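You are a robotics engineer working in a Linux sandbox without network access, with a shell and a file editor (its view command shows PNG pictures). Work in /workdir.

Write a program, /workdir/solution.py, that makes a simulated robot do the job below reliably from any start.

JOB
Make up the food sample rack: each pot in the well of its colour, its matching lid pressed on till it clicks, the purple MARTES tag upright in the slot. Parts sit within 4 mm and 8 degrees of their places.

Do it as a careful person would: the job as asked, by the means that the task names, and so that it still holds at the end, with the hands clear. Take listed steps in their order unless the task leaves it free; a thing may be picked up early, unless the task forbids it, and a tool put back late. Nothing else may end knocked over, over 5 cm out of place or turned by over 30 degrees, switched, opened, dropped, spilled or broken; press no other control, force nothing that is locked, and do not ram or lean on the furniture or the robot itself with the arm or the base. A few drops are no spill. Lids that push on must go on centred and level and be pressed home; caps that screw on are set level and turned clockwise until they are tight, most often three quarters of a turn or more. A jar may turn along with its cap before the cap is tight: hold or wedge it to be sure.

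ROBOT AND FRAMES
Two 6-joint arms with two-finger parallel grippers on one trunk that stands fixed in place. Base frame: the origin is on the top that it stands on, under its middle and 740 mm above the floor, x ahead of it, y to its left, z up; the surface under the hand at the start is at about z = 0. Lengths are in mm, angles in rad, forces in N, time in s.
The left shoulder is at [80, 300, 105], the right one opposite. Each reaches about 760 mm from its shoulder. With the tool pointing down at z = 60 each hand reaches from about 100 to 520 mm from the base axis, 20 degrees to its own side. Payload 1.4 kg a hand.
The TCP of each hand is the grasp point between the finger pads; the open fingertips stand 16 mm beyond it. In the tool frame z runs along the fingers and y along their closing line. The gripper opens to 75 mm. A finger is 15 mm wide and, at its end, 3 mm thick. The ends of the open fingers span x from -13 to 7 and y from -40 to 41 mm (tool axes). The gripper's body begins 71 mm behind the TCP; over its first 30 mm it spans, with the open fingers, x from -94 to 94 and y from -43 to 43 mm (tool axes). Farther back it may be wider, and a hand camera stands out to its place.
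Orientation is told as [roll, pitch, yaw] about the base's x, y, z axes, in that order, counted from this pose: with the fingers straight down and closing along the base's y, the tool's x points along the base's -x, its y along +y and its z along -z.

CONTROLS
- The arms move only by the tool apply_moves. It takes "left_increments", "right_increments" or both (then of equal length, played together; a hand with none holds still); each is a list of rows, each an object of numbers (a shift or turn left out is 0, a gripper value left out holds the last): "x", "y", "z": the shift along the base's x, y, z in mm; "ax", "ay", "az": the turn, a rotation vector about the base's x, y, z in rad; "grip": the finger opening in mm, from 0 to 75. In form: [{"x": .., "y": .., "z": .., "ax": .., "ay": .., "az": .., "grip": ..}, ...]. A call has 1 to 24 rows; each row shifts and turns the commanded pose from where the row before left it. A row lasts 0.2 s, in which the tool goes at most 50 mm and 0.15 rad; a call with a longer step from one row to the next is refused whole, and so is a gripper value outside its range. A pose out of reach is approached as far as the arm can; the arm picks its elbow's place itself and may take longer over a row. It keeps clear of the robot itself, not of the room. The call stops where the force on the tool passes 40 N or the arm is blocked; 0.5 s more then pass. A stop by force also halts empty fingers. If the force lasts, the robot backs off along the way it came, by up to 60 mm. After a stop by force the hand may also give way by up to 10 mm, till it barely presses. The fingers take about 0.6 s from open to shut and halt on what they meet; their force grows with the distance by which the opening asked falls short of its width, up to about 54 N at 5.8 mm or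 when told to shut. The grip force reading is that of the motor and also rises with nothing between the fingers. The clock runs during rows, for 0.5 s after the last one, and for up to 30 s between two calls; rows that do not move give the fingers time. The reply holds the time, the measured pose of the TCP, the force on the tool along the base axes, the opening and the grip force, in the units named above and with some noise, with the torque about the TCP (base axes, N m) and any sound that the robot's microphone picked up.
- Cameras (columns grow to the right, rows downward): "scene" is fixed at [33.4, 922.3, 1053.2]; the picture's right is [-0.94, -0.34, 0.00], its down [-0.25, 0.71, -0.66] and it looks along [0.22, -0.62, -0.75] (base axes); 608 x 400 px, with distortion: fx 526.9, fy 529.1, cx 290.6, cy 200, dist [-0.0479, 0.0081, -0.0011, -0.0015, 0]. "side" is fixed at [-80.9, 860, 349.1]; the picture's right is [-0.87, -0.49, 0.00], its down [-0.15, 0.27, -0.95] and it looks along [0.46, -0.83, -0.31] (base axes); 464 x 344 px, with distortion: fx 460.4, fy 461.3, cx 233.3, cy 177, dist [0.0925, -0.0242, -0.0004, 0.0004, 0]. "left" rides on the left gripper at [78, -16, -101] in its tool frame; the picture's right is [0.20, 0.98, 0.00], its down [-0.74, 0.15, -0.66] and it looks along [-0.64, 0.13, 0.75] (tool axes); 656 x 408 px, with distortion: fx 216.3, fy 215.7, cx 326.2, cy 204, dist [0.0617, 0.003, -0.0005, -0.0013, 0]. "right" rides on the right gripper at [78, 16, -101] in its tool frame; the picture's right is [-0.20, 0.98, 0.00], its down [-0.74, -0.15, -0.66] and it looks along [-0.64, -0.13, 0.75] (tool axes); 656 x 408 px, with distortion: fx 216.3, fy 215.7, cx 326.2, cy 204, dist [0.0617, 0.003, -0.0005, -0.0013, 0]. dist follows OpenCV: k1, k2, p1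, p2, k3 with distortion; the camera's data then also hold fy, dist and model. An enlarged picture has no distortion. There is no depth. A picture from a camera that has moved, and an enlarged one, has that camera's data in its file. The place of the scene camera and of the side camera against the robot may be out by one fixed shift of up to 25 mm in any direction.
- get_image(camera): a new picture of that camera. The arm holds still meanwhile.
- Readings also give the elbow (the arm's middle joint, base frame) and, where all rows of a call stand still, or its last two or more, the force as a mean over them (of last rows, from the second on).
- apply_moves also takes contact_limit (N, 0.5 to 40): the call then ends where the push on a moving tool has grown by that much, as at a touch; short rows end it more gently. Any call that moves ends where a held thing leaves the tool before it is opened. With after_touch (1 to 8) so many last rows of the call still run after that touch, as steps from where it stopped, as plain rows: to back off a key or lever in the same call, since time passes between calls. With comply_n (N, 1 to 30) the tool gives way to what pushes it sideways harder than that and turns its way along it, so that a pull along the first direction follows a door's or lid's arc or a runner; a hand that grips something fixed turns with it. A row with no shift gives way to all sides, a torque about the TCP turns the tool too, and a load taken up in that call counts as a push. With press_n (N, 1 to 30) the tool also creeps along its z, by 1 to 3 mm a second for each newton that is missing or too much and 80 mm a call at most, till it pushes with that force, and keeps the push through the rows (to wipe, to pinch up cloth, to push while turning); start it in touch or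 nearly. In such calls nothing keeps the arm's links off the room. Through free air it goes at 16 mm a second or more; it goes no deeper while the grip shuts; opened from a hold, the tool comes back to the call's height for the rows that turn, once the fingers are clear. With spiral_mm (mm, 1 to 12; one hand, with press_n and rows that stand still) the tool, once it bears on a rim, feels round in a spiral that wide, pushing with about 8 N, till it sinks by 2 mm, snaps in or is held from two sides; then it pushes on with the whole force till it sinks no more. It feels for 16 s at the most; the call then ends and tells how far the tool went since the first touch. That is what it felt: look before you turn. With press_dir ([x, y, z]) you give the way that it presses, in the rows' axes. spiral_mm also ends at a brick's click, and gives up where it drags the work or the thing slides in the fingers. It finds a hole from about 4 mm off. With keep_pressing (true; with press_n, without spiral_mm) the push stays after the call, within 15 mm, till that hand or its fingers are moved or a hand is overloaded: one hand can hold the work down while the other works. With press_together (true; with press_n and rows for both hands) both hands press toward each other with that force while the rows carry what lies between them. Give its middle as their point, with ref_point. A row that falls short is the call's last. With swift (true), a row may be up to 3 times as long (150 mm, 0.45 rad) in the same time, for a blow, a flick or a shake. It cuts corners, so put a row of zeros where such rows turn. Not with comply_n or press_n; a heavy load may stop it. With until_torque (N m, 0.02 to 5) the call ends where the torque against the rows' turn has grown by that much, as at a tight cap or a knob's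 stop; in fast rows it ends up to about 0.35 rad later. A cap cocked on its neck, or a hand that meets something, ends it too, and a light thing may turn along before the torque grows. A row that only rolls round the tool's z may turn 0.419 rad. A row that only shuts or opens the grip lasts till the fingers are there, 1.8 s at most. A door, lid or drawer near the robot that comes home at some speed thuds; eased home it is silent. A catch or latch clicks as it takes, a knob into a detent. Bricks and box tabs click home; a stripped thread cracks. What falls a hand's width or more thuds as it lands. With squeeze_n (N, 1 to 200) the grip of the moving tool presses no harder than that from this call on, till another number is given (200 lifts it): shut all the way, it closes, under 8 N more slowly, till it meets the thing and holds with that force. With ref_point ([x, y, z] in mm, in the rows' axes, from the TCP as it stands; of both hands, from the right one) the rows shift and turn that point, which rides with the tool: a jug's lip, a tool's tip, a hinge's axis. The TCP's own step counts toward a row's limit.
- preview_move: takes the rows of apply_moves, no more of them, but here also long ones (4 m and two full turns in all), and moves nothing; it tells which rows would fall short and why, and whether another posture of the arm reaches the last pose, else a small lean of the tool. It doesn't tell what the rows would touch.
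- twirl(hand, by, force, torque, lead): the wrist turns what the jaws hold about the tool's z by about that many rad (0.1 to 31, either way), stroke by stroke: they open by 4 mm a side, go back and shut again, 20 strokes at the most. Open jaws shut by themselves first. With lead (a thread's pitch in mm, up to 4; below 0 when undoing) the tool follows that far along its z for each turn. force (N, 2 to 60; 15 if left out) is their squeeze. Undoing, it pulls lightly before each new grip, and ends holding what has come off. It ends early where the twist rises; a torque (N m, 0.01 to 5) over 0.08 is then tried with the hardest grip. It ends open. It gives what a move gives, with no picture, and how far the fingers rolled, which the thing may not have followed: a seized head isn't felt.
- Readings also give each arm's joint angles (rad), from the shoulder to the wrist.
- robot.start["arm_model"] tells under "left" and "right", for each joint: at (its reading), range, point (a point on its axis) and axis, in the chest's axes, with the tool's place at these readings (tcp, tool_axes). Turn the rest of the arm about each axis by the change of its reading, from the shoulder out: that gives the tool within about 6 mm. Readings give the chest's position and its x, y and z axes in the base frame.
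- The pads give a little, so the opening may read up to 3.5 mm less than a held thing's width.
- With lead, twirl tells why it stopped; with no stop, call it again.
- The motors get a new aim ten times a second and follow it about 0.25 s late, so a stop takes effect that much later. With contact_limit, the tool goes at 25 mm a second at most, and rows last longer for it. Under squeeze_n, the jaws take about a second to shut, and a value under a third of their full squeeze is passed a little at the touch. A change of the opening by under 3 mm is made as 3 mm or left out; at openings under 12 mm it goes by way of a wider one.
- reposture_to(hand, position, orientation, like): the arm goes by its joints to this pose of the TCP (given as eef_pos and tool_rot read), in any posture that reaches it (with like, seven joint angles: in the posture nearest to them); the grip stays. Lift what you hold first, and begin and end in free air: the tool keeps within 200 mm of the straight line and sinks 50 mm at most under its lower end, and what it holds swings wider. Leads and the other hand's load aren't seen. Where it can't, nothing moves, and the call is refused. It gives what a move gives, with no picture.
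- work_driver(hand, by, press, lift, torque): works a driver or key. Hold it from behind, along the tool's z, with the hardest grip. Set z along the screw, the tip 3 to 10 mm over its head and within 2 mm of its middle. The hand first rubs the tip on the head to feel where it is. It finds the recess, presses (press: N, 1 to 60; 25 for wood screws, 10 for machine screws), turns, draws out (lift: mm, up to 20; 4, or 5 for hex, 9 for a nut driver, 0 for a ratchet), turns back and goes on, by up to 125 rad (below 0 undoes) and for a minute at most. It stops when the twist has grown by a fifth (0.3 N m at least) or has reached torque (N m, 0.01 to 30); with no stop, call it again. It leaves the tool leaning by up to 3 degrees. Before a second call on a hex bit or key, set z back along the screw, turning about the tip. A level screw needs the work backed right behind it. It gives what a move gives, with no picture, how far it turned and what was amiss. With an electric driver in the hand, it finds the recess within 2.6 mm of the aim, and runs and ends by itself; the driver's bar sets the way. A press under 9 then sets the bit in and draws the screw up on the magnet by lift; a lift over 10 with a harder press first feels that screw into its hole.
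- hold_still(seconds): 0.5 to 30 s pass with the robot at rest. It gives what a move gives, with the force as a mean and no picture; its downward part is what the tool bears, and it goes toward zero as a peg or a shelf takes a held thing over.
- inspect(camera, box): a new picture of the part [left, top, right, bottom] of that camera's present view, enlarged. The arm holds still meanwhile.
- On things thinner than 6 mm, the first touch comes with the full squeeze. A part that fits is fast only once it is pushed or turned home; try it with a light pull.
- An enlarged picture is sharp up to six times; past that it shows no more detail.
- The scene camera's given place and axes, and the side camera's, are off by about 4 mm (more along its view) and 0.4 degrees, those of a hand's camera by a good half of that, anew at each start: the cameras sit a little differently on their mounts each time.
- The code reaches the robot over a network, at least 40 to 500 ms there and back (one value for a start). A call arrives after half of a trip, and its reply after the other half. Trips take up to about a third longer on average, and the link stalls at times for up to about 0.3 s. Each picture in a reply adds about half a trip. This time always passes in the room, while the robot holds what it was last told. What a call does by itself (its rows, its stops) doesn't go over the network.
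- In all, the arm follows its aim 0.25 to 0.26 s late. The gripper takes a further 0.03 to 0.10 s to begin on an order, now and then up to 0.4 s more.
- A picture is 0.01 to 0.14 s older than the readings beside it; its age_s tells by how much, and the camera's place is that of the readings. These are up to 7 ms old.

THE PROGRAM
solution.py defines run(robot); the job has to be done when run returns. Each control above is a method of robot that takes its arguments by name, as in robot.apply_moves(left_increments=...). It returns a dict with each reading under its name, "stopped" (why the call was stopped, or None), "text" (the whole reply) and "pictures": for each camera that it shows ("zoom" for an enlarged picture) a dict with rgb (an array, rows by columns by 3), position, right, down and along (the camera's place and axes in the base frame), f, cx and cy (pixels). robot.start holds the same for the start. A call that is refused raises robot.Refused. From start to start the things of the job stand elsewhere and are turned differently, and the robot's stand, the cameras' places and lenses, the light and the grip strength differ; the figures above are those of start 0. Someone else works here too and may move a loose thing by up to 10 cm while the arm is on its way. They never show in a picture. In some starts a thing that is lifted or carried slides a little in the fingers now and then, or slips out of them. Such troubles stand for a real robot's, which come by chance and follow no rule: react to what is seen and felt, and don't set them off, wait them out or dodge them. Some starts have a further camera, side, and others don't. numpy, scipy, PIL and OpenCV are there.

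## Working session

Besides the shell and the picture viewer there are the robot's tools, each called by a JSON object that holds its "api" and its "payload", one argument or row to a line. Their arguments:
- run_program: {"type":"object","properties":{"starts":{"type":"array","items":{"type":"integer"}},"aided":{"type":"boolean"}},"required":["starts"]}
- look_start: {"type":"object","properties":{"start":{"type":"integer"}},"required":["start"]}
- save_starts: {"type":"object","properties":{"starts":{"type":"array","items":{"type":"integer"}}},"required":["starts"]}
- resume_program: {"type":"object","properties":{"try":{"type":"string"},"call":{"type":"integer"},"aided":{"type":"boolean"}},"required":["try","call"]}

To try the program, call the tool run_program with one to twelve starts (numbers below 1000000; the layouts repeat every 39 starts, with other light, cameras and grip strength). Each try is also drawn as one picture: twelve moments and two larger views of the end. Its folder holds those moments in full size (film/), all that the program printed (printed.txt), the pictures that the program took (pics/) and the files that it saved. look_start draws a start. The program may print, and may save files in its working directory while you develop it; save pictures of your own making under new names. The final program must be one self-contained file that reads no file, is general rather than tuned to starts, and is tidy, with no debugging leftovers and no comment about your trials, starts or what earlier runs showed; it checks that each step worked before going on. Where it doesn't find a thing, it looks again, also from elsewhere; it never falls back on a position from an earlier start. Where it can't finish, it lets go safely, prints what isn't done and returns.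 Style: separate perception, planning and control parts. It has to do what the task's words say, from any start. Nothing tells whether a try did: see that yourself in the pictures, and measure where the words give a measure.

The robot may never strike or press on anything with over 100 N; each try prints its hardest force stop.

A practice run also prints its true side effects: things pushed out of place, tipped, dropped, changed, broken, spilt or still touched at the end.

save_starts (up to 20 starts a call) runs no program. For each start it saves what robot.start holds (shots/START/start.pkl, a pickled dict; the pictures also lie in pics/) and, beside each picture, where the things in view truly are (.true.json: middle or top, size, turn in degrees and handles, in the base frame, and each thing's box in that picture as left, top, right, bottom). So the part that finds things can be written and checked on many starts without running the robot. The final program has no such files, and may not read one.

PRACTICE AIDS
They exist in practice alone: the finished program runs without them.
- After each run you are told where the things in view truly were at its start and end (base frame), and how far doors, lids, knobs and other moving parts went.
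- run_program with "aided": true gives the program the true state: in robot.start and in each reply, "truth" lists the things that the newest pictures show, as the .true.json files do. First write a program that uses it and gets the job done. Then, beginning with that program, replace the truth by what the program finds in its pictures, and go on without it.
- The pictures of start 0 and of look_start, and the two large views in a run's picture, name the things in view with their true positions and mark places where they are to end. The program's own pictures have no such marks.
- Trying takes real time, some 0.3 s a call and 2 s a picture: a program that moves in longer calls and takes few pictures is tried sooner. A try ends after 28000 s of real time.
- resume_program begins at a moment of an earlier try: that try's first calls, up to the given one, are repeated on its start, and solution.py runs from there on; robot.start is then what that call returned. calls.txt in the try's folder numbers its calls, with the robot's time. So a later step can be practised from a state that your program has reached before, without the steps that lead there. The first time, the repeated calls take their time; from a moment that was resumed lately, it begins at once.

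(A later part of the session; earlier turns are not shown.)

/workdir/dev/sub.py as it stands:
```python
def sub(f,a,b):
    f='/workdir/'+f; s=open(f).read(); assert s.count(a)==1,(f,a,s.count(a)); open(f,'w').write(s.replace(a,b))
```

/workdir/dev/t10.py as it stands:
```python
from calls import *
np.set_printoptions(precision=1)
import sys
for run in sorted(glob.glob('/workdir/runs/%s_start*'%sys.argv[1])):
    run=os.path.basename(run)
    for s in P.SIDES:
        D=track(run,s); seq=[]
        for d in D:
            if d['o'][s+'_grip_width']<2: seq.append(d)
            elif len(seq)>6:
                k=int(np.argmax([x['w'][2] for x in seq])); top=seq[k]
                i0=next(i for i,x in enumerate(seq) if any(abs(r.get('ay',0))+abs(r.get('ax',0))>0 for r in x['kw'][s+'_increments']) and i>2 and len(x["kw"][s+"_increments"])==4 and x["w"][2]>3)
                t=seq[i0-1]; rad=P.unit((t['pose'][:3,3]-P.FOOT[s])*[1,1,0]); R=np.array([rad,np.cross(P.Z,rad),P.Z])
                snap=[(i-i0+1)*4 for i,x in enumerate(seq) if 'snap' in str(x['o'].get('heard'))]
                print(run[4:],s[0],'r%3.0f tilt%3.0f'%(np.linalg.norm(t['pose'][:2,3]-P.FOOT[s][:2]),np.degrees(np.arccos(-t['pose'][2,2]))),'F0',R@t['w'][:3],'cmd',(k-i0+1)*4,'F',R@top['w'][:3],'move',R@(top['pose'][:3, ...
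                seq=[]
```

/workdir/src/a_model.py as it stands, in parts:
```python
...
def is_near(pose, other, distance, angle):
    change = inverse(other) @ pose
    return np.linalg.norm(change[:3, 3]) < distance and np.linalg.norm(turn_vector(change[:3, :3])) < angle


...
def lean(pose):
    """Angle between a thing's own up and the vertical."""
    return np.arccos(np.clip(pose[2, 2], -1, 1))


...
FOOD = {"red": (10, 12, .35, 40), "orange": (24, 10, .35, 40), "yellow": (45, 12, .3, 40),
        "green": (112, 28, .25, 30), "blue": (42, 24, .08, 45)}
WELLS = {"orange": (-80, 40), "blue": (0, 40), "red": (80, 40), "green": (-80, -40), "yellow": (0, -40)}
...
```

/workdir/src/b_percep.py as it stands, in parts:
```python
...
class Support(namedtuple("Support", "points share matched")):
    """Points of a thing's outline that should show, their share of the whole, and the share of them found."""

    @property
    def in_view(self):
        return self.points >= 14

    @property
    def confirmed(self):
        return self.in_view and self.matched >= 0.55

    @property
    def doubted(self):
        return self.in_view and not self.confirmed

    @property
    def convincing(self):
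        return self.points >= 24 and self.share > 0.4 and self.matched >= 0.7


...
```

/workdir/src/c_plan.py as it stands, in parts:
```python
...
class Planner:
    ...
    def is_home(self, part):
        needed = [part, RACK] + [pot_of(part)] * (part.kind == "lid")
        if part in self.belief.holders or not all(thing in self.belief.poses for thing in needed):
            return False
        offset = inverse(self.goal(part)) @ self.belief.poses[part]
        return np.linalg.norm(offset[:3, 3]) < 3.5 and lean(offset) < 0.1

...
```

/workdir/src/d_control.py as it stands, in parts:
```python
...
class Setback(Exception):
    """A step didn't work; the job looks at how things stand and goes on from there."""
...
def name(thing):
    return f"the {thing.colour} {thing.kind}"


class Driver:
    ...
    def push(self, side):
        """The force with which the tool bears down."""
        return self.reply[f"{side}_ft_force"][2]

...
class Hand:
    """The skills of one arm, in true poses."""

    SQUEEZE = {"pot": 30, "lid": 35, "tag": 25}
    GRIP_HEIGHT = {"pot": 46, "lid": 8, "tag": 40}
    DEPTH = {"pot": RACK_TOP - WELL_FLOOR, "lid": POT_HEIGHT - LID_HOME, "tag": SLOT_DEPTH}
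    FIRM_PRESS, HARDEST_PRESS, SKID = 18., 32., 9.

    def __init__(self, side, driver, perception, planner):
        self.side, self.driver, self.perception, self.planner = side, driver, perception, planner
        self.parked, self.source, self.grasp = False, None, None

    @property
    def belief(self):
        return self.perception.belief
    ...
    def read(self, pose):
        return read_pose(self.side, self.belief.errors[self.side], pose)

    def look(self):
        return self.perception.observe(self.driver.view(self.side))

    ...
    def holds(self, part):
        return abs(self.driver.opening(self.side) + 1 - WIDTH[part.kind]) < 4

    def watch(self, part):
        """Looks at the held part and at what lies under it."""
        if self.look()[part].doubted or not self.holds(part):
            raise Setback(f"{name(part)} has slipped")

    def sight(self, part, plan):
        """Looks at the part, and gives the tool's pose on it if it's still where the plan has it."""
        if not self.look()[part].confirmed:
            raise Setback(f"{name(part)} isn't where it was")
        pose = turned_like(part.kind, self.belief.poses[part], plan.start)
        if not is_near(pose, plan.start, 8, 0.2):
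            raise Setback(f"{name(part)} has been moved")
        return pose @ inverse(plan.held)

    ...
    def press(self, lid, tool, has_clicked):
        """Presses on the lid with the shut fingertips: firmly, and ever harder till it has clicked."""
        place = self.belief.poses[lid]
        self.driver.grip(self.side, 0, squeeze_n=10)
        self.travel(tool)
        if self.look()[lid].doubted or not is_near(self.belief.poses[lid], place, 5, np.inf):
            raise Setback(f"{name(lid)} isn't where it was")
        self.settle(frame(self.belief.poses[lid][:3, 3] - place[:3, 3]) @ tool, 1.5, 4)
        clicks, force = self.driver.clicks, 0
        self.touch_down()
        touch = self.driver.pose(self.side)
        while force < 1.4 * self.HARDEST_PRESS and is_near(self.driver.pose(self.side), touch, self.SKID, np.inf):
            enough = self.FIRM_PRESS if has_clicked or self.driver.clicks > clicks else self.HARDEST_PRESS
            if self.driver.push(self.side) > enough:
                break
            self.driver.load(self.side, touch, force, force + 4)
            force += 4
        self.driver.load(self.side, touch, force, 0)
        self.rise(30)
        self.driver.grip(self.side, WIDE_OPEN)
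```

```bash
cd /workdir; cat dev/tail.py dev/mk.sh dev/sum.sh dev/sub.py; ls dev; ls runs | tail -15
```

```text
# ---------------- dev only
import sys as _sys, os as _os, pickle as _pk, time as _time
_sys.path.insert(0,'/workdir/dev')
import dbg as _dbg
np.set_printoptions(precision=1,suppress=True,linewidth=200)
class _Self:
    def __getattr__(s,k): return globals()[k]
_P=_Self()
class _Rob:
    def __init__(s,r): s._r=r; s.start=r.start; s.Refused=r.Refused; s.n=0; s.truth=r.start.get('truth'); _pk.dump(('start',{},{a:b for a,b in r.start.items() if a not in('pictures','text')}),open('calls.pkl','wb'))
    def note(s,T):
        s.truth=T; old=s.__dict__.setdefault('seen',[])
        for t in T:
            key=(t['name'],tuple(t['centre']),t['tilt'])
            if not any(k[0]==key[0] and np.abs(np.subtract(k[1],key[1])).max()<1.5 and abs(k[2]-key[2])<2 for k in old):
                old.append(key)
                if s.n>40: print('    TRUTH',t['name'],t['centre'],'yaw',t['yaw'],'tilt',t['tilt'])
    def __getattr__(s,k):
        f=getattr(s._r,k)
        def g(**kw):
            o=f(**kw); s.n+=1
            if k!='get_image':
                with open('calls.pkl','ab') as fh: _pk.dump((k,copy.deepcopy(kw),{a:b for a,b in o.items() if a not in('pictures','text')}),fh)
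            if o.get('truth'): s.note(o['truth'])
            if k=='apply_moves':
                for h in SIDES:
                    R=kw.get(h+'_increments')
                    if R:
                        d=np.array([[r.get(c,0) for c in'xyz'] for r in R]).sum(0); gr=[r['grip'] for r in R if 'grip' in r]
                        ex={a:b for a,b in o.items() if not a.startswith(('left_','right_','chest')) and 'joints allow' not in a and not a.startswith('stop') and a not in('text','pictures','truth','time','stopped')}
                        print(f"  #{s.n} t{o['time']:.0f} {h[0]} n{len(R)} d{d} {gr or ''} { {a:b for a,b in kw.items() if 'incr' not in a} or ''} -> {np.array(o[h+'_eef_pos'])} F{np.array(o[h+'_ft_force'])} w{o[h+'_grip_width']} g{o[h+'_grasp_force']} {o['stopped'] or ''} {ex or ''}")
            elif k=='preview_move':
                print(f'  #{s.n} preview',[v[:150] for a,v in o.items() if 'short' in a])
            return o
        return g
_obs=Perception.observe; _cnt=[0]; _LOG=[]
def _observe(self,view):
    before=(self.belief.shifted(),); t0=_time.time()
    s=_obs(self,view); i=_cnt[0]; _cnt[0]+=1; b=self.belief
    _os.makedirs('ov',exist_ok=True); cv2.imwrite(f'ov/{i:03d}.jpg',_dbg.draw(_P,view,b,s),[1,88])
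    v=copy.copy(view); v.rgb=v.rgb.astype(np.float16); v.hsv=None
    _pk.dump(dict(view=v.__dict__,belief=(before[0].errors,{tuple(k):x for k,x in before[0].poses.items()},{tuple(k):x for k,x in before[0].holders.items()},before[0].covariance.astype(np.float64))),open(f'ov/{i:03d}.pkl','wb'))
    held=''.join(f" HELD {b.poses[t][:3,3]} {np.degrees(turn_vector((b.frames(view)[0]@b.poses[t])[:3,:3]@turn(-heading((b.frames(view)[0]@b.poses[t])[:3,0])*Z)))[:2]}" for t in b.holders)
    print(f' v{i}',view.side[0],' '.join(f"{t.kind[0]}{t.colour[:2]}:{x.matched*100:.0f}{'' if x.confirmed else '!'}" for t,x in s.items() if x.in_view),held,'play',np.round(np.degrees(b.errors[view.side][PLAY])*100).astype(int))
    return s
Perception.observe=_observe
def _start(robot):
    _sys.stdout=open('log.txt','w',buffering=1); return _Rob(robot)
_adv=Job.advance
def _advance(self,part):
    print('=====',name(part)); _adv(self,part)
    if part in self.belief.poses: print('rel goal',(inverse(self.planner.goal(part))@self.belief.poses[part])[:3,3],round(np.degrees(lean(self.belief.poses[part])),1))
Job.advance=_advance
def run(robot):
    import traceback
    try: Job(_start(robot)).run()
    except Exception: traceback.print_exc(file=_sys.stdout); raise
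#!/bin/bash
# mk.sh file... : solution = src + dev tail + given files
cd /workdir; cat src/*.py dev/tail.py "$@" > solution.py; python3 -c "import ast;ast.parse(open('solution.py').read())"
#!/bin/bash
# sum.sh RUNPREFIX : events per start
for d in $(ls -d /workdir/runs/$1_start* | sort -V); do f=$d/log.txt; [ -f $f ] || f=$d/printed.txt
echo "--- $(basename $d): snaps $(grep -c "'snap'" $f) $(grep -E "^Setback|^Put off|^Not done|made up|Traceback|Error" $f | sed -E 's/; the commanded.*//; s/Setback: //' | cut -c1-110 | uniq -c | sed -E 's/^ +1 //; s/^ +//' | tr '\n' '|')"
grep -h "TRUTH" $f | awk '$NF>4' | head -${2:-4}; done
def sub(f,a,b):
    f='/workdir/'+f; s=open(f).read(); assert s.count(a)==1,(f,a,s.count(a)); open(f,'w').write(s.replace(a,b))
__pycache__
ba_006_start14.pkl
ba_006_start21.pkl
ba_006_start4.pkl
cal0.py
cal1.py
cal2.py
cal3.py
cal4.py
calls.py
colstat.py
crop.py
dbg.py
ed1.py
ex.py
exp1.py
exp2.py
exp3.py
fing0.py
fit_006_start14.pkl
fit_006_start21.pkl
fit_006_start4.pkl
geo0.py
kin.py
kin0.py
load.py
m1.png
m2.png
mk.sh
mont.py
opt_look.py
overview.py
prev0.py
prev1.py
prog.py
rp.py
scene_0.png
scene_12.png
scene_24.png
scene_36.png
src_015
sub.py
sum.sh
t1.py
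t10.py
t11.py
t2.py
t3.py
t4.py
t5.py
t6.py
t6b.py
t6c.py
t6d.py
t7.py
t8.py
t9.py
tail.py
v1.py
vis0.py
015_start38
015_start4
016_start38
017_start0
017_start25
017_start26
017_start29
017_start30
017_start31
017_start32
017_start33
017_start34
017_start35
017_start36
017_start37
```

```bash
cd /workdir/dev; cp -r ../src src_017; python3 - <<'E'
from sub import sub
sub('src/a_model.py','"green": (112, 28, .25, 30), "blue": (42','"green": (112, 28, .25, 12), "blue": (42')
sub('src/b_percep.py','''    @property
    def convincing(self):''','''    @property
    def refuted(self):
        return self.in_view and self.matched < 0.35

    @property
    def convincing(self):''')
sub('src/d_control.py','if self.look()[part].doubted or not self.holds(part):','if self.look()[part].refuted or not self.holds(part):')
sub('src/d_control.py','''        if not self.look()[part].confirmed:
            raise Setback(f"{name(part)} isn't where it was")
        pose = turned''','''        support = self.look()[part]
        if support.refuted or not support.in_view:
            raise Setback(f"{name(part)} isn't where it was")
        pose = turned''')
sub('src/d_control.py','FIRM_PRESS, HARDEST_PRESS, SKID = 18., 32., 9.','FIRM_PRESS, HARDEST_PRESS, SKID = 18., 32., 8.')
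sub('src/d_control.py','''        while force < 1.4 * self.HARDEST_PRESS and is_near(self.driver.pose(self.side), touch, self.SKID, np.inf):
            enough = self.FIRM_PRESS if has_clicked or self.driver.clicks > clicks else self.HARDEST_PRESS
            if self.driver.push(self.side) > enough:
                break
''','''        while force < 1.4 * self.HARDEST_PRESS:
            enough = self.FIRM_PRESS if has_clicked or self.driver.clicks > clicks else self.HARDEST_PRESS
            skid = np.linalg.norm((self.driver.pose(self.side) - touch)[:2, 3])
            if self.driver.push(self.side) > enough or skid > self.SKID:
                break
''')
sub('src/c_plan.py','''        return np.linalg.norm(offset[:3, 3]) < 3.5 and lean(offset) < 0.1''','''        return np.hypot(*offset[:2, 3]) < 4.5 and abs(offset[2, 3]) < 3.5 and lean(offset) < 0.1''')
E
grep -n "sight(" ../src/d_control.py; python3 t10.py 017 2>&1 | tail -25
```

```text
168:    def sight(self, part, plan):
181:        self.settle(raised(self.sight(part, plan), 28), 2, 4)
182:        self.settle(self.sight(part, plan), 1.2, 1.5)
183:        self.source = self.sight(part, plan) @ plan.held
start33 r r293 tilt 13 F0 [ 1.9 -0.5  6.8] cmd 16 F [ 0.4 -0.5 19. ] move [-0.9  0.6 -2.3] snap []
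start33 r r241 tilt 14 F0 [2.2 1.2 8.8] cmd 16 F [ 0.1  0.2 20.8] move [-1.   1.5 -2.8] snap [16]
start33 r r209 tilt 14 F0 [0.1 0.3 6.4] cmd 16 F [ 1.3  0.2 20. ] move [-0.9  1.6 -1.5] snap []
start33 r r354 tilt 14 F0 [3.  0.4 6.2] cmd 20 F [ 0.6 -0.2 19.2] move [-1.5  1.5 -3.1] snap []
start33 r r311 tilt 14 F0 [ 1.3 -0.3  5.7] cmd 20 F [ 1.   0.1 20.4] move [-1.1  1.3 -3.7] snap [16]
start34 l r306 tilt 15 F0 [ 0.7 -1.1  6.5] cmd 20 F [ 1.6 -1.3 20.2] move [-1.9  0.  -3.9] snap []
start34 l r349 tilt 16 F0 [1.9 0.1 5.1] cmd 20 F [-1.4 -1.6 18.6] move [-2.1 -0.1 -5.4] snap [20]
start34 l r235 tilt 15 F0 [2.1 0.5 7.9] cmd 20 F [ 0.4 -0.7 20.4] move [-2.4 -0.9 -3.6] snap [16]
start34 r r426 tilt 12 F0 [5.  0.4 4.8] cmd 24 F [-1.2  0.9 20.3] move [-1.1 -1.5 -3.8] snap [24]
start34 r r441 tilt 13 F0 [ 3.4 -0.1  3.8] cmd 20 F [-1.3  1.4 18.7] move [-0.8 -0.6 -3.8] snap [20]
start35 l r332 tilt  9 F0 [ 1.8 -0.1  5.9] cmd 20 F [ 0.3 -0.1 19.9] move [-0.1  0.7 -3.1] snap [20]
start35 r r280 tilt 13 F0 [-0.1 -0.1  4.3] cmd 16 F [ 0.8 -0.1 18.9] move [-0.9  1.2 -1.3] snap []
start35 r r427 tilt 13 F0 [2.9 0.1 4.6] cmd 20 F [ 1.1  1.2 19.4] move [-1.6  1.8 -3.9] snap [20]
start35 r r325 tilt 12 F0 [1.6 0.2 7.7] cmd 16 F [ 0.7  0.3 19.1] move [-1.3  1.2 -3. ] snap [16]
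start35 r r387 tilt 13 F0 [ 1.5 -0.4  3. ] cmd 20 F [ 1.2  0.1 18.7] move [-1.3  1.7 -3.8] snap [20]
start36 r r383 tilt  7 F0 [ 2.6 -0.3  4.1] cmd 20 F [-0.9  0.4 18.5] move [-0.1 -0.4 -2.2] snap [-4]
start36 r r401 tilt 14 F0 [4.2 0.2 6.1] cmd 20 F [ 0.6 -1.3 19.4] move [-1.1  0.2 -3.3] snap [20]
start36 r r438 tilt 14 F0 [1.3 0.  2.6] cmd 24 F [-1.1  0.3 21.5] move [-1.5  0.7 -3.7] snap [-4]
start36 r r304 tilt  6 F0 [ 1.7 -0.   6. ] cmd 20 F [-0.8 -0.2 21.6] move [-0.5  0.3 -2.2] snap [20]
start36 r r330 tilt  7 F0 [1.7 1.2 4.3] cmd 16 F [-0.2  0.5 18.3] move [-0.3  0.7 -1.6] snap []
start37 r r419 tilt 11 F0 [-2.5 -0.9  0.1] cmd 24 F [ 3.4 -0.7 21.9] move [-1.   1.5 -5. ] snap [24]
start37 r r347 tilt 11 F0 [-2.4  0.7  4.9] cmd 20 F [ 1.8 -0.1 21.5] move [-0.9  0.8 -2.4] snap []
start37 r r284 tilt 11 F0 [ 1.1 -0.5  5.6] cmd 20 F [ 0.8 -0.7 21.4] move [-0.7  1.8 -3.1] snap [16]
start37 r r459 tilt 18 F0 [ 8.3 -0.3  4.8] cmd 20 F [ 0.5  0.3 19.1] move [-2.6  0.7 -5.6] snap [20]
start37 r r398 tilt 11 F0 [3.7 0.2 5.7] cmd 20 F [ 1.2  0.2 20. ] move [-1.   0.5 -3.9] snap [20]
```

```bash
cd /workdir/dev; python3 - <<'E'
from sub import sub
sub('src/d_control.py','''    def sight(self, part, plan):''','''    def sight(self, part, plan, shaded=False):''')
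sub('src/d_control.py','if support.refuted or not support.in_view:','if not support.in_view or (support.refuted if shaded else support.doubted):')
sub('src/d_control.py','self.source = self.sight(part, plan) @ plan.held','self.source = self.sight(part, plan, shaded=True) @ plan.held')
E
cd ..; cat src/*.py > solution.py; awk 'length>120' solution.py | head; python3 - <<'E'
import ast,re,collections
s=open('/workdir/solution.py').read()
t=ast.parse(s)
names=set()
for n in ast.walk(t):
    if isinstance(n,(ast.FunctionDef,ast.ClassDef)): names.add(n.name)
    if isinstance(n,ast.Name) and isinstance(n.ctx,ast.Store): names.add(n.id)
    if isinstance(n,ast.Attribute) and isinstance(n.ctx,ast.Store): names.add(n.attr)
    if isinstance(n,ast.alias): names.add(n.asname or n.name)
print([n for n in names if len(re.findall(r'\b'+n+r'\b',s))<2])
E
```

```text
[]
```

{"api": "run_program", "payload": {
  "starts": [101,102,103,104,105,106,107,108,109,110]
}}

```text
start 101: the program ran to its end; ended at 563 s after 391 calls; force stops 0; side effects: none; picture: runs/018_start101/film.png
truly, at the start (base frame, mm): sample rack middle [306.0, 37.0, 22.0], turned 6.0 degrees; lentil sample middle [321.0, 222.0, 29.0], turned -16.0 degrees; fish sample middle [215.0, 182.0, 29.0], turned -177.0 degrees; meat sample middle [501.0, 175.0, 29.0], turned -56.0 degrees; spinach sample middle [355.0, 363.0, 29.0], turned -168.0 degrees; custard sample middle [455.0, 284.0, 29.0], turned -93.0 degrees; tuesday tag middle [502.0, -186.0, 32.0], turned -90.0 degrees; sample lid middle [321.0, -285.0, 7.0], turned 100.0 degrees; sample lid middle [572.0, -341.0, 7.0], turned 80.0 degrees; sample lid middle [219.0, -146.0, 7.0], turned 54.0 degrees; sample lid middle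 [325.0, -173.0, 7.0], turned -14.0 degrees; sample lid middle [287.0, -427.0, 7.0], turned 59.0 degrees; thursday tag middle [502.0, -101.0, 32.0], turned -90.0 degrees; tag holder middle [502.0, -101.0, 12.0], turned -90.0 degrees; monday tag middle [502.0, -16.0, 32.0], turned -90.0 degrees; leaflet middle [673.0, 14.0, 133.0], turned -98.0 degrees
truly, at the end (base frame, mm): sample rack middle [306.0, 37.0, 22.0], turned 6.0 degrees; lentil sample middle [223.0, 69.0, 37.0], turned -51.0 degrees; fish sample middle [302.0, 77.0, 37.0], turned 171.0 degrees; meat sample middle [381.0, 86.0, 37.0], turned -75.0 degrees; spinach sample middle [232.0, -12.0, 37.0], turned 119.0 degrees; custard sample middle [310.0, -1.0, 37.0], turned -126.0 degrees; tuesday tag middle [390.0, 6.0, 52.0], turned 6.0 degrees; sample lid middle [223.0, 69.0, 62.0], turned 166.0 degrees; sample lid middle [302.0, 77.0, 63.0], turned 144.0 degrees; sample lid middle [381.0, 86.0, 62.0], turned 90.0 degrees; sample lid middle [232.0, -12.0, 62.0], turned 28.0 degrees; sample lid middle [311.0, -2.0, 63.0], turned 144.0 degrees
The rack is made up.

start 102: the program ran to its end; ended at 1025 s after 590 calls; force stops 0; side effects: none; picture: runs/018_start102/film.png
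truly, at the start (base frame, mm): sample rack middle [175.0, -80.0, 22.0], turned 103.0 degrees; lentil sample middle [401.0, 176.0, 29.0], turned 84.0 degrees; fish sample middle [590.0, 57.0, 29.0], turned 63.0 degrees; meat sample middle [426.0, 291.0, 29.0], turned 130.0 degrees; spinach sample middle [227.0, 237.0, 29.0], turned 111.0 degrees; custard sample middle [503.0, 33.0, 29.0], turned -119.0 degrees; tuesday tag middle [492.0, -292.0, 32.0], turned -92.0 degrees; sample lid middle [367.0, -99.0, 7.0], turned 38.0 degrees; sample lid middle [233.0, -370.0, 7.0], turned -133.0 degrees; sample lid middle [401.0, -250.0, 7.0], turned -150.0 degrees; sample lid middle [427.0, -436.0, 7.0], turned -98.0 degrees; sample lid middle [349.0, -347.0, 7.0], turned -72.0 degrees; thursday tag middle [494.0, -207.0, 32.0], turned -92.0 degrees; tag holder middle [494.0, -207.0, 12.0], turned -92.0 degrees; monday tag middle [496.0, -122.0, 32.0], turned -92.0 degrees; leaflet middle [681.0, -223.0, 133.0], turned -92.0 degrees
truly, at the end (base frame, mm): sample rack middle [175.0, -80.0, 22.0], turned 103.0 degrees; lentil sample middle [154.0, -166.0, 37.0], turned 22.0 degrees; fish sample middle [136.0, -89.0, 37.0], turned 10.0 degrees; meat sample middle [118.0, -10.0, 37.0], turned 54.0 degrees; spinach sample middle [231.0, -148.0, 37.0], turned 18.0 degrees; custard sample middle [215.0, -71.0, 37.0], turned -155.0 degrees; tuesday tag middle [196.0, 7.0, 52.0], turned -77.0 degrees; sample lid middle [154.0, -166.0, 62.0], turned 43.0 degrees; sample lid middle [136.0, -89.0, 63.0], turned -36.0 degrees; sample lid middle [119.0, -10.0, 63.0], turned -79.0 degrees; sample lid middle [231.0, -148.0, 62.0], turned -37.0 degrees; sample lid middle [215.0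, -71.0, 62.0], turned -7.0 degrees
Setback: stopped in row 9 (left hand): the held thing left the tool; the commanded pose is now the measured one.
Setback: the blue pot isn't where it was.
Setback: the blue pot isn't where it was.
Put off: the blue pot isn't in its well.
Setback: the blue pot isn't where it was.
Put off: the blue pot can't be found.
Put off: the blue pot isn't in its well.
Put off: the blue pot can't be found.
Put off: the blue pot isn't in its well.
Not done: the blue pot, the blue lid.

start 103: the program ran to its end; ended at 519 s after 372 calls; force stops 0; side effects: none; picture: runs/018_start103/film.png
truly, at the start (base frame, mm): sample rack middle [320.0, 48.0, 22.0], turned -167.0 degrees; lentil sample middle [578.0, 367.0, 29.0], turned -74.0 degrees; fish sample middle [198.0, 267.0, 29.0], turned 101.0 degrees; meat sample middle [450.0, 208.0, 29.0], turned 92.0 degrees; spinach sample middle [361.0, 240.0, 29.0], turned 72.0 degrees; custard sample middle [550.0, 275.0, 29.0], turned -164.0 degrees; tuesday tag middle [534.0, -35.0, 32.0], turned -86.0 degrees; sample lid middle [121.0, -70.0, 7.0], turned -132.0 degrees; sample lid middle [347.0, -201.0, 7.0], turned 38.0 degrees; sample lid middle [194.0, -220.0, 7.0], turned 37.0 degrees; sample lid middle [504.0, -257.0, 7.0], turned 20.0 degrees; sample lid middle [525.0, -136.0, 7.0], turned 37.0 degrees; monday tag middle [523.0, 134.0, 32.0], turned -86.0 degrees; thursday tag middle [528.0, 49.0, 32.0], turned -86.0 degrees; tag holder middle [528.0, 49.0, 12.0], turned -86.0 degrees; leaflet middle [700.0, -58.0, 133.0], turned -95.0 degrees
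truly, at the end (base frame, mm): sample rack middle [320.0, 48.0, 22.0], turned -167.0 degrees; lentil sample middle [408.0, 27.0, 37.0], turned -120.0 degrees; fish sample middle [328.0, 9.0, 37.0], turned 53.0 degrees; meat sample middle [251.0, -8.0, 37.0], turned 48.0 degrees; spinach sample middle [388.0, 105.0, 37.0], turned 52.0 degrees; custard sample middle [311.0, 87.0, 37.0], turned 174.0 degrees; tuesday tag middle [233.0, 69.0, 52.0], turned 12.0 degrees; sample lid middle [408.0, 27.0, 62.0], turned -75.0 degrees; sample lid middle [328.0, 9.0, 62.0], turned 54.0 degrees; sample lid middle [251.0, -8.0, 63.0], turned 79.0 degrees; sample lid middle [388.0, 105.0, 62.0], turned 66.0 degrees; sample lid middle [311.0, 87.0, 62.0], turned 90.0 degrees
Setback: the purple tag isn't where it was.
The rack is made up.

start 104: the program ran to its end; ended at 591 s after 404 calls; force stops 0; side effects: none; picture: runs/018_start104/film.png
truly, at the start (base frame, mm): sample rack middle [256.0, 29.0, 22.0], turned 90.0 degrees; lentil sample middle [412.0, 96.0, 29.0], turned -149.0 degrees; fish sample middle [258.0, 267.0, 29.0], turned 82.0 degrees; meat sample middle [398.0, 248.0, 29.0], turned 105.0 degrees; spinach sample middle [386.0, 359.0, 29.0], turned 66.0 degrees; custard sample middle [495.0, 220.0, 29.0], turned 162.0 degrees; tuesday tag middle [522.0, -42.0, 32.0], turned -93.0 degrees; sample lid middle [288.0, -212.0, 7.0], turned 24.0 degrees; sample lid middle [415.0, -194.0, 7.0], turned 100.0 degrees; sample lid middle [396.0, -354.0, 7.0], turned -149.0 degrees; sample lid middle [505.0, -157.0, 7.0], turned 36.0 degrees; sample lid middle [416.0, 3.0, 7.0], turned 8.0 degrees; monday tag middle [530.0, 128.0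, 32.0], turned -93.0 degrees; thursday tag middle [526.0, 43.0, 32.0], turned -93.0 degrees; tag holder middle [526.0, 43.0, 12.0], turned -93.0 degrees; leaflet middle [699.0, 124.0, 133.0], turned -97.0 degrees
truly, at the end (base frame, mm): sample rack middle [256.0, 29.0, 22.0], turned 90.0 degrees; lentil sample middle [216.0, -51.0, 37.0], turned 174.0 degrees; fish sample middle [216.0, 30.0, 37.0], turned 28.0 degrees; meat sample middle [215.0, 109.0, 37.0], turned 61.0 degrees; spinach sample middle [297.0, -50.0, 37.0], turned -11.0 degrees; custard sample middle [295.0, 30.0, 37.0], turned 121.0 degrees; tuesday tag middle [296.0, 109.0, 52.0], turned -90.0 degrees; sample lid middle [216.0, -51.0, 62.0], turned 62.0 degrees; sample lid middle [216.0, 30.0, 62.0], turned 148.0 degrees; sample lid middle [215.0, 109.0, 63.0], turned -86.0 degrees; sample lid middle [297.0, -50.0, 63.0], turned 65.0 degrees; sample lid middle [295.0, 30.0, 62.0], turned 5.0 degrees
The rack is made up.

start 105: the program ran to its end; ended at 619 s after 377 calls; force stops 0; side effects: none; picture: runs/018_start105/film.png
truly, at the start (base frame, mm): sample rack middle [238.0, 162.0, 22.0], turned -89.0 degrees; lentil sample middle [462.0, 275.0, 29.0], turned 146.0 degrees; fish sample middle [213.0, 370.0, 29.0], turned -6.0 degrees; meat sample middle [24.0, 446.0, 29.0], turned -144.0 degrees; spinach sample middle [258.0, 500.0, 29.0], turned 92.0 degrees; custard sample middle [439.0, 440.0, 29.0], turned -7.0 degrees; tuesday tag middle [365.0, 200.0, 32.0], turned -89.0 degrees; sample lid middle [241.0, -37.0, 7.0], turned -111.0 degrees; sample lid middle [101.0, -32.0, 7.0], turned 99.0 degrees; sample lid middle [249.0, -174.0, 7.0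], turned -170.0 degrees; sample lid middle [456.0, 8.0, 7.0], turned 48.0 degrees; sample lid middle [141.0, -205.0, 7.0], turned 50.0 degrees; thursday tag middle [364.0, 285.0, 32.0], turned -89.0 degrees; tag holder middle [364.0, 285.0, 12.0], turned -89.0 degrees; monday tag middle [363.0, 370.0, 32.0], turned -89.0 degrees; pot box middle [630.0, -380.0, 65.0], turned -98.0 degrees
truly, at the end (base frame, mm): sample rack middle [238.0, 162.0, 22.0], turned -89.0 degrees; lentil sample middle [277.0, 242.0, 37.0], turned 134.0 degrees; fish sample middle [278.0, 162.0, 37.0], turned -102.0 degrees; meat sample middle [279.0, 83.0, 37.0], turned 40.0 degrees; spinach sample middle [198.0, 240.0, 37.0], turned 45.0 degrees; custard sample middle [199.0, 162.0, 37.0], turned -71.0 degrees; tuesday tag middle [199.0, 82.0, 52.0], turned -89.0 degrees; sample lid middle [277.0, 242.0, 62.0], turned -66.0 degrees; sample lid middle [278.0, 162.0, 62.0], turned 134.0 degrees; sample lid middle [279.0, 83.0, 62.0], turned -142.0 degrees; sample lid middle [199.0, 240.0, 63.0], turned 75.0 degrees; sample lid middle [199.0, 162.0, 63.0], turned 122.0 degrees; monday tag middle [363.0, 370.0, 32.0], turned -89.0 degrees; thursday tag middle [364.0, 285.0, 32.0], turned -89.0 degrees; tag holder middle [364.0, 285.0, 12.0], turned -89.0 degrees
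Setback: the blue pot isn't where it was.
The rack is made up.

start 106: the program ran to its end; ended at 565 s after 379 calls; force stops 0; side effects: none; picture: runs/018_start106/film.png
truly, at the start (base frame, mm): sample rack middle [288.0, 150.0, 22.0], turned 88.0 degrees; lentil sample middle [237.0, 509.0, 29.0], turned -25.0 degrees; fish sample middle [73.0, 442.0, 29.0], turned 156.0 degrees; meat sample middle [214.0, 402.0, 29.0], turned -85.0 degrees; spinach sample middle [435.0, 356.0, 29.0], turned -141.0 degrees; custard sample middle [331.0, 485.0, 29.0], turned -74.0 degrees; tuesday tag middle [431.0, 34.0, 32.0], turned -86.0 degrees; sample lid middle [428.0, -78.0, 7.0], turned 149.0 degrees; sample lid middle [134.0, -8.0, 7.0], turned -107.0 degrees; sample lid middle [148.0, -115.0, 7.0], turned -164.0 degrees; sample lid middle [331.0, -197.0, 7.0], turned 80.0 degrees; sample lid middle [320.0, -109.0, 7.0], turned -103.0 degrees; monday tag middle [420.0, 203.0, 32.0], turned -86.0 degrees; thursday tag middle [426.0, 119.0, 32.0], turned -86.0 degrees; tag holder middle [426.0, 119.0, 12.0], turned -86.0 degrees; leaflet middle [620.0, 152.0, 133.0], turned -83.0 degrees
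truly, at the end (base frame, mm): sample rack middle [288.0, 150.0, 22.0], turned 88.0 degrees; lentil sample middle [246.0, 71.0, 37.0], turned -148.0 degrees; fish sample middle [249.0, 150.0, 37.0], turned -13.0 degrees; meat sample middle [251.0, 231.0, 37.0], turned -125.0 degrees; spinach sample middle [326.0, 69.0, 37.0], turned 170.0 degrees; custard sample middle [328.0, 148.0, 37.0], turned -153.0 degrees; tuesday tag middle [331.0, 229.0, 52.0], turned -92.0 degrees; sample lid middle [246.0, 71.0, 62.0], turned -178.0 degrees; sample lid middle [249.0, 150.0, 62.0], turned -84.0 degrees; sample lid middle [251.0, 231.0, 63.0], turned -90.0 degrees; sample lid middle [326.0, 69.0, 63.0], turned 113.0 degrees; sample lid middle [329.0, 148.0, 63.0], turned -90.0 degrees; monday tag middle [420.0, 203.0, 32.0], turned -86.0 degrees
Setback: the orange pot has been moved.
The rack is made up.

start 107: the program ran to its end; ended at 576 s after 373 calls; force stops 0; side effects: none; picture: runs/018_start107/film.png
truly, at the start (base frame, mm): sample rack middle [308.0, -34.0, 22.0], turned -4.0 degrees; lentil sample middle [260.0, 119.0, 29.0], turned -60.0 degrees; fish sample middle [298.0, 331.0, 29.0], turned 102.0 degrees; meat sample middle [361.0, 108.0, 29.0], turned 45.0 degrees; spinach sample middle [172.0, 175.0, 29.0], turned -136.0 degrees; custard sample middle [451.0, 153.0, 29.0], turned 64.0 degrees; tuesday tag middle [505.0, -134.0, 32.0], turned -85.0 degrees; sample lid middle [332.0, -359.0, 7.0], turned -109.0 degrees; sample lid middle [468.0, -258.0, 7.0], turned 33.0 degrees; sample lid middle [363.0, -205.0, 7.0], turned -76.0 degrees; sample lid middle [233.0, -477.0, 7.0], turned 113.0 degrees; sample lid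 middle [250.0, -225.0, 7.0], turned -26.0 degrees; thursday tag middle [497.0, -50.0, 32.0], turned -85.0 degrees; monday tag middle [489.0, 35.0, 32.0], turned -85.0 degrees; tag holder middle [497.0, -50.0, 12.0], turned -85.0 degrees; leaflet middle [655.0, -39.0, 133.0], turned -94.0 degrees
truly, at the end (base frame, mm): sample rack middle [308.0, -34.0, 22.0], turned -4.0 degrees; lentil sample middle [230.0, 10.0, 37.0], turned -77.0 degrees; fish sample middle [309.0, 5.0, 37.0], turned 41.0 degrees; meat sample middle [390.0, 0.0, 37.0], turned 35.0 degrees; spinach sample middle [224.0, -69.0, 37.0], turned 178.0 degrees; custard sample middle [304.0, -74.0, 37.0], turned 41.0 degrees; tuesday tag middle [385.0, -80.0, 52.0], turned -4.0 degrees; sample lid middle [230.0, 10.0, 62.0], turned -36.0 degrees; sample lid middle [309.0, 5.0, 62.0], turned 83.0 degrees; sample lid middle [389.0, 0.0, 63.0], turned -51.0 degrees; sample lid middle [224.0, -69.0, 62.0], turned -130.0 degrees; sample lid middle [304.0, -74.0, 62.0], turned -4.0 degrees
Setback: the blue lid has been moved.
The rack is made up.

start 108: the program ran to its end; ended at 587 s after 402 calls; force stops 0; side effects: none; picture: runs/018_start108/film.png
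truly, at the start (base frame, mm): sample rack middle [357.0, -94.0, 22.0], turned 81.0 degrees; lentil sample middle [181.0, 117.0, 29.0], turned 10.0 degrees; fish sample middle [270.0, 162.0, 29.0], turned 91.0 degrees; meat sample middle [194.0, 232.0, 29.0], turned 19.0 degrees; spinach sample middle [460.0, 171.0, 29.0], turned 30.0 degrees; custard sample middle [427.0, 300.0, 29.0], turned 140.0 degrees; tuesday tag middle [505.0, -113.0, 32.0], turned -91.0 degrees; sample lid middle [212.0, -297.0, 7.0], turned -96.0 degrees; sample lid middle [328.0, -329.0, 7.0], turned -142.0 degrees; sample lid middle [448.0, -357.0, 7.0], turned 83.0 degrees; sample lid middle [589.0, -302.0, 7.0], turned 105.0 degrees; sample lid middle [129.0, -104.0, 7.0], turned 4.0 degrees; monday tag middle [509.0, 57.0, 32.0], turned -91.0 degrees; thursday tag middle [507.0, -28.0, 32.0], turned -91.0 degrees; tag holder middle [507.0, -28.0, 12.0], turned -91.0 degrees; steel pan middle [730.0, 480.0, 33.0], turned -87.0 degrees
truly, at the end (base frame, mm): sample rack middle [357.0, -94.0, 22.0], turned 81.0 degrees; lentil sample middle [305.0, -167.0, 37.0], turned -34.0 degrees; fish sample middle [318.0, -87.0, 37.0], turned 67.0 degrees; meat sample middle [331.0, -8.0, 37.0], turned -48.0 degrees; spinach sample middle [385.0, -179.0, 37.0], turned -9.0 degrees; custard sample middle [397.0, -101.0, 37.0], turned 90.0 degrees; tuesday tag middle [409.0, -21.0, 52.0], turned -99.0 degrees; sample lid middle [305.0, -167.0, 62.0], turned -39.0 degrees; sample lid middle [318.0, -87.0, 62.0], turned -97.0 degrees; sample lid middle [331.0, -8.0, 62.0], turned 152.0 degrees; sample lid middle [385.0, -179.0, 62.0], turned 124.0 degrees; sample lid middle [397.0, -101.0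, 62.0], turned -19.0 degrees
The rack is made up.

start 109: the program ran to its end; ended at 613 s after 421 calls; force stops 0; side effects: none; picture: runs/018_start109/film.png
truly, at the start (base frame, mm): sample rack middle [301.0, -172.0, 22.0], turned 42.0 degrees; lentil sample middle [80.0, 95.0, 29.0], turned 39.0 degrees; fish sample middle [264.0, 71.0, 29.0], turned 174.0 degrees; meat sample middle [453.0, 125.0, 29.0], turned 166.0 degrees; spinach sample middle [365.0, 152.0, 29.0], turned -66.0 degrees; custard sample middle [546.0, 148.0, 29.0], turned 146.0 degrees; tuesday tag middle [501.0, -214.0, 32.0], turned -106.0 degrees; sample lid middle [100.0, -446.0, 7.0], turned -4.0 degrees; sample lid middle [499.0, -561.0, 7.0], turned -7.0 degrees; sample lid middle [534.0, -326.0, 7.0], turned -42.0 degrees; sample lid middle [618.0, -454.0, 7.0], turned -124.0 degrees; sample lid middle [386.0, -386.0, 7.0], turned 8.0 degrees; thursday tag middle [525.0, -133.0, 32.0], turned -106.0 degrees; tag holder middle [525.0, -133.0, 12.0], turned -106.0 degrees; monday tag middle [549.0, -51.0, 32.0], turned -106.0 degrees; steel pan middle [730.0, 380.0, 33.0], turned -87.0 degrees
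truly, at the end (base frame, mm): sample rack middle [301.0, -172.0, 22.0], turned 42.0 degrees; lentil sample middle [216.0, -196.0, 37.0], turned -29.0 degrees; fish sample middle [275.0, -142.0, 37.0], turned 149.0 degrees; meat sample middle [335.0, -87.0, 37.0], turned 136.0 degrees; spinach sample middle [269.0, -255.0, 37.0], turned -125.0 degrees; custard sample middle [329.0, -201.0, 37.0], turned 87.0 degrees; tuesday tag middle [388.0, -148.0, 52.0], turned -138.0 degrees; sample lid middle [216.0, -196.0, 62.0], turned 125.0 degrees; sample lid middle [275.0, -142.0, 62.0], turned 57.0 degrees; sample lid middle [335.0, -87.0, 62.0], turned -3.0 degrees; sample lid middle [270.0, -255.0, 63.0], turned -112.0 degrees; sample lid middle [329.0, -201.0, 63.0], turned 41.0 degrees
Setback: the green lid has slipped.
Setback: the green lid isn't where it was.
Setback: the green lid isn't where it was.
The rack is made up.

start 110: the program ran to its end; ended at 590 s after 397 calls; force stops 0; side effects: none; picture: runs/018_start110/film.png
truly, at the start (base frame, mm): sample rack middle [338.0, 43.0, 22.0], turned -88.0 degrees; lentil sample middle [498.0, 314.0, 29.0], turned -100.0 degrees; fish sample middle [157.0, 108.0, 29.0], turned -119.0 degrees; meat sample middle [337.0, 226.0, 29.0], turned 106.0 degrees; spinach sample middle [311.0, 474.0, 29.0], turned 88.0 degrees; custard sample middle [416.0, 293.0, 29.0], turned 92.0 degrees; tuesday tag middle [522.0, 11.0, 32.0], turned -95.0 degrees; sample lid middle [308.0, -195.0, 7.0], turned -144.0 degrees; sample lid middle [219.0, -285.0, 7.0], turned -13.0 degrees; sample lid middle [433.0, -271.0, 7.0], turned -179.0 degrees; sample lid middle [531.0, -112.0, 7.0],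 turned 78.0 degrees; sample lid middle [451.0, -133.0, 7.0], turned 88.0 degrees; monday tag middle [535.0, 180.0, 32.0], turned -95.0 degrees; thursday tag middle [528.0, 96.0, 32.0], turned -95.0 degrees; tag holder middle [528.0, 96.0, 12.0], turned -95.0 degrees; leaflet middle [703.0, 69.0, 133.0], turned -91.0 degrees
truly, at the end (base frame, mm): sample rack middle [338.0, 43.0, 22.0], turned -88.0 degrees; lentil sample middle [376.0, 124.0, 37.0], turned -134.0 degrees; fish sample middle [378.0, 44.0, 37.0], turned -94.0 degrees; meat sample middle [381.0, -35.0, 37.0], turned 74.0 degrees; spinach sample middle [296.0, 122.0, 37.0], turned 15.0 degrees; custard sample middle [298.0, 41.0, 37.0], turned 60.0 degrees; tuesday tag middle [301.0, -38.0, 52.0], turned -88.0 degrees; sample lid middle [376.0, 124.0, 62.0], turned -107.0 degrees; sample lid middle [378.0, 44.0, 62.0], turned 59.0 degrees; sample lid middle [381.0, -35.0, 62.0], turned -144.0 degrees; sample lid middle [296.0, 122.0, 63.0], turned 132.0 degrees; sample lid middle [298.0, 41.0, 63.0], turned 105.0 degrees
The rack is made up.
```

View /workdir/runs/018_start102/film.png

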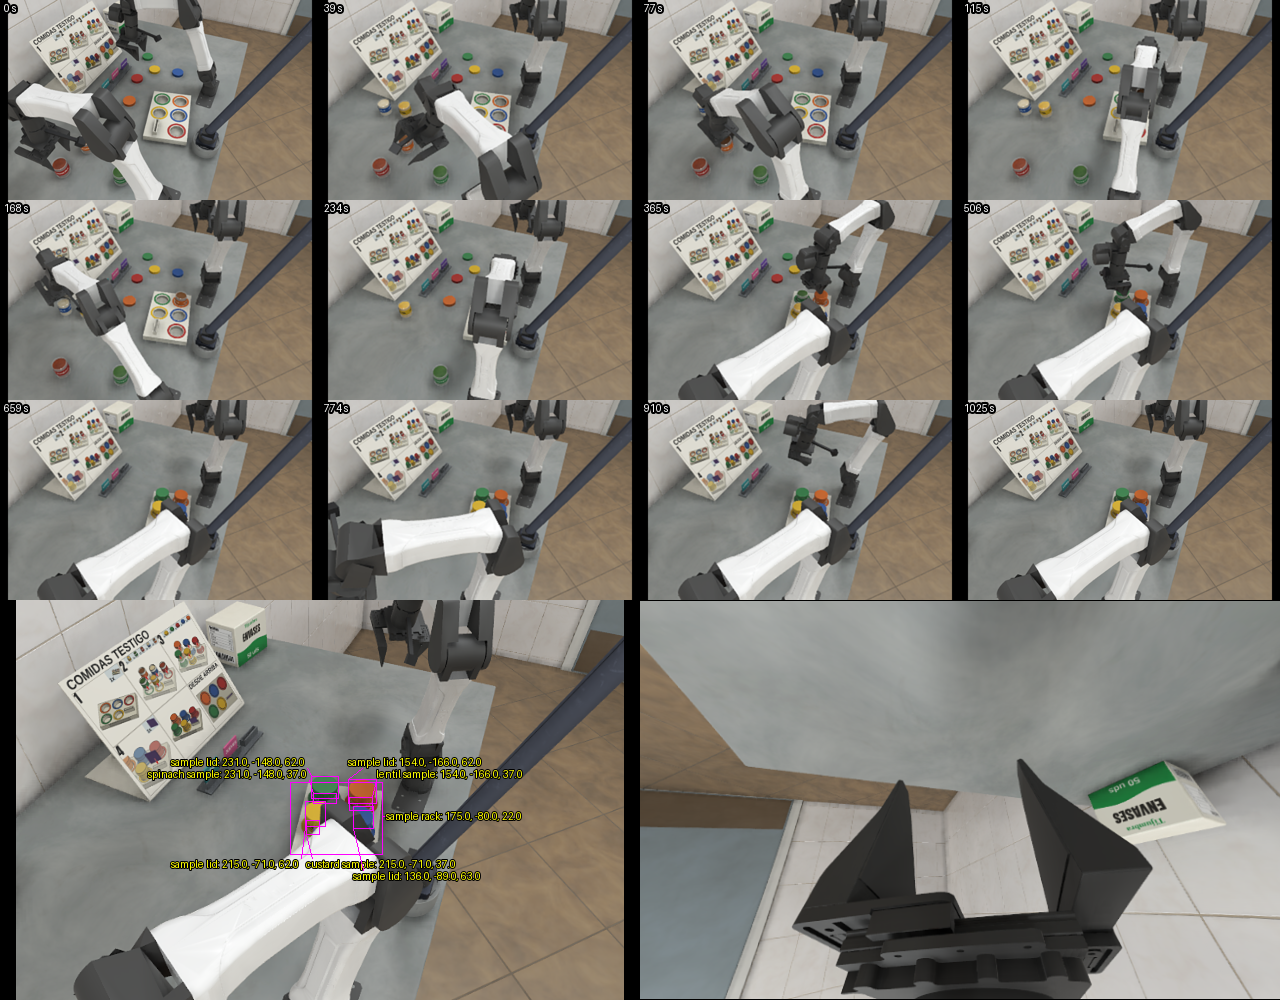

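```bash
cd /workdir; cp solution.py dev/solution_018.py; ls runs/018_start102 runs/018_start102/film; ls runs/018_start102/pics | wc -l; grep -n "" runs/018_start102/calls.txt | sed -n '30,130p' | cut -c1-170
```

```text
runs/018_start102:
calls.txt
film
film.png
pics
printed.txt
solution.py

runs/018_start102/film:
00_0s.png
01_39s.png
02_77s.png
03_115s.png
04_168s.png
05_234s.png
06_365s.png
07_506s.png
08_659s.png
09_774s.png
10_910s.png
11_1025s.png
364
30:30 53.0 s get_image
31:31 55.7 s apply_moves
32:32 55.9 s get_image
33:33 58.8 s apply_moves
34:34 59.0 s get_image
35:35 63.0 s preview_move
36:36 66.6 s apply_moves
37:37 66.8 s get_image
38:38 69.2 s apply_moves
39:39 71.2 s apply_moves
40:40 71.4 s get_image
41:41 73.8 s apply_moves
42:42 74.0 s get_image
43:43 76.6 s apply_moves
44:44 76.9 s preview_move
45:45 79.2 s apply_moves
46:46 80.6 s apply_moves
47:47 81.9 s apply_moves
48:48 83.3 s apply_moves
49:49 83.5 s get_image
50:50 85.2 s apply_moves
51:51 85.4 s get_image
52:52 86.2 s preview_move
53:53 87.8 s apply_moves
54:54 88.0 s get_image
55:55 90.4 s apply_moves
56:56 92.4 s apply_moves
57:57 92.6 s get_image
58:58 95.0 s apply_moves
59:59 97.0 s apply_moves
60:60 98.9 s apply_moves
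61:61 100.9 s apply_moves
62:62 102.8 s apply_moves
63:63 104.7 s apply_moves
64:64 105.0 s get_image
65:65 107.4 s apply_moves
66:66 107.7 s preview_move
67:67 112.4 s apply_moves
68:68 112.6 s get_image
69:69 115.3 s apply_moves
70:70 117.2 s apply_moves
71:71 119.2 s apply_moves
72:72 121.1 s apply_moves
73:73 123.0 s apply_moves
74:74 123.3 s get_image
75:75 125.5 s apply_moves
76:76 127.4 s apply_moves
77:77 129.4 s apply_moves
78:78 131.3 s apply_moves
79:79 131.6 s get_image
80:80 133.8 s apply_moves
81:81 135.8 s apply_moves
82:82 137.7 s apply_moves
83:83 137.9 s get_image
84:84 140.7 s apply_moves
85:85 141.9 s apply_moves
86:86 143.3 s apply_moves
87:87 144.7 s apply_moves
88:88 144.9 s get_image
89:89 145.5 s preview_move
90:90 149.4 s apply_moves
91:91 149.7 s get_image
92:92 151.3 s apply_moves
93:93 153.0 s apply_moves
94:94 154.1 s apply_moves
95:95 154.4 s get_image
96:96 155.0 s preview_move
97:97 156.2 s apply_moves
98:98 156.4 s get_image
99:99 158.1 s apply_moves
100:100 159.6 s apply_moves
101:101 160.8 s apply_moves
102:102 161.0 s get_image
103:103 161.7 s preview_move
104:104 163.0 s apply_moves
105:105 163.2 s get_image
106:106 165.9 s apply_moves
107:107 167.8 s apply_moves
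108:108 168.1 s get_image
109:109 170.5 s apply_moves
110:110 172.4 s apply_moves
111:111 174.3 s apply_moves
112:112 174.6 s get_image
113:113 177.1 s apply_moves
114:114 177.4 s preview_move
115:115 182.9 s apply_moves
116:116 183.9 s apply_moves
117:117 184.1 s get_image
118:118 186.7 s apply_moves
119:119 188.6 s apply_moves
120:120 188.9 s get_image
121:121 191.7 s apply_moves
122:122 193.0 s apply_moves
123:123 194.3 s apply_moves
124:124 195.7 s apply_moves
125:125 195.9 s get_image
126:126 196.7 s preview_move
127:127 200.5 s apply_moves
128:128 200.7 s get_image
129:129 203.3 s apply_moves
130:130 203.6 s get_image
```

```bash
cd /workdir; dev/mk.sh
```

```text
(no output)
```

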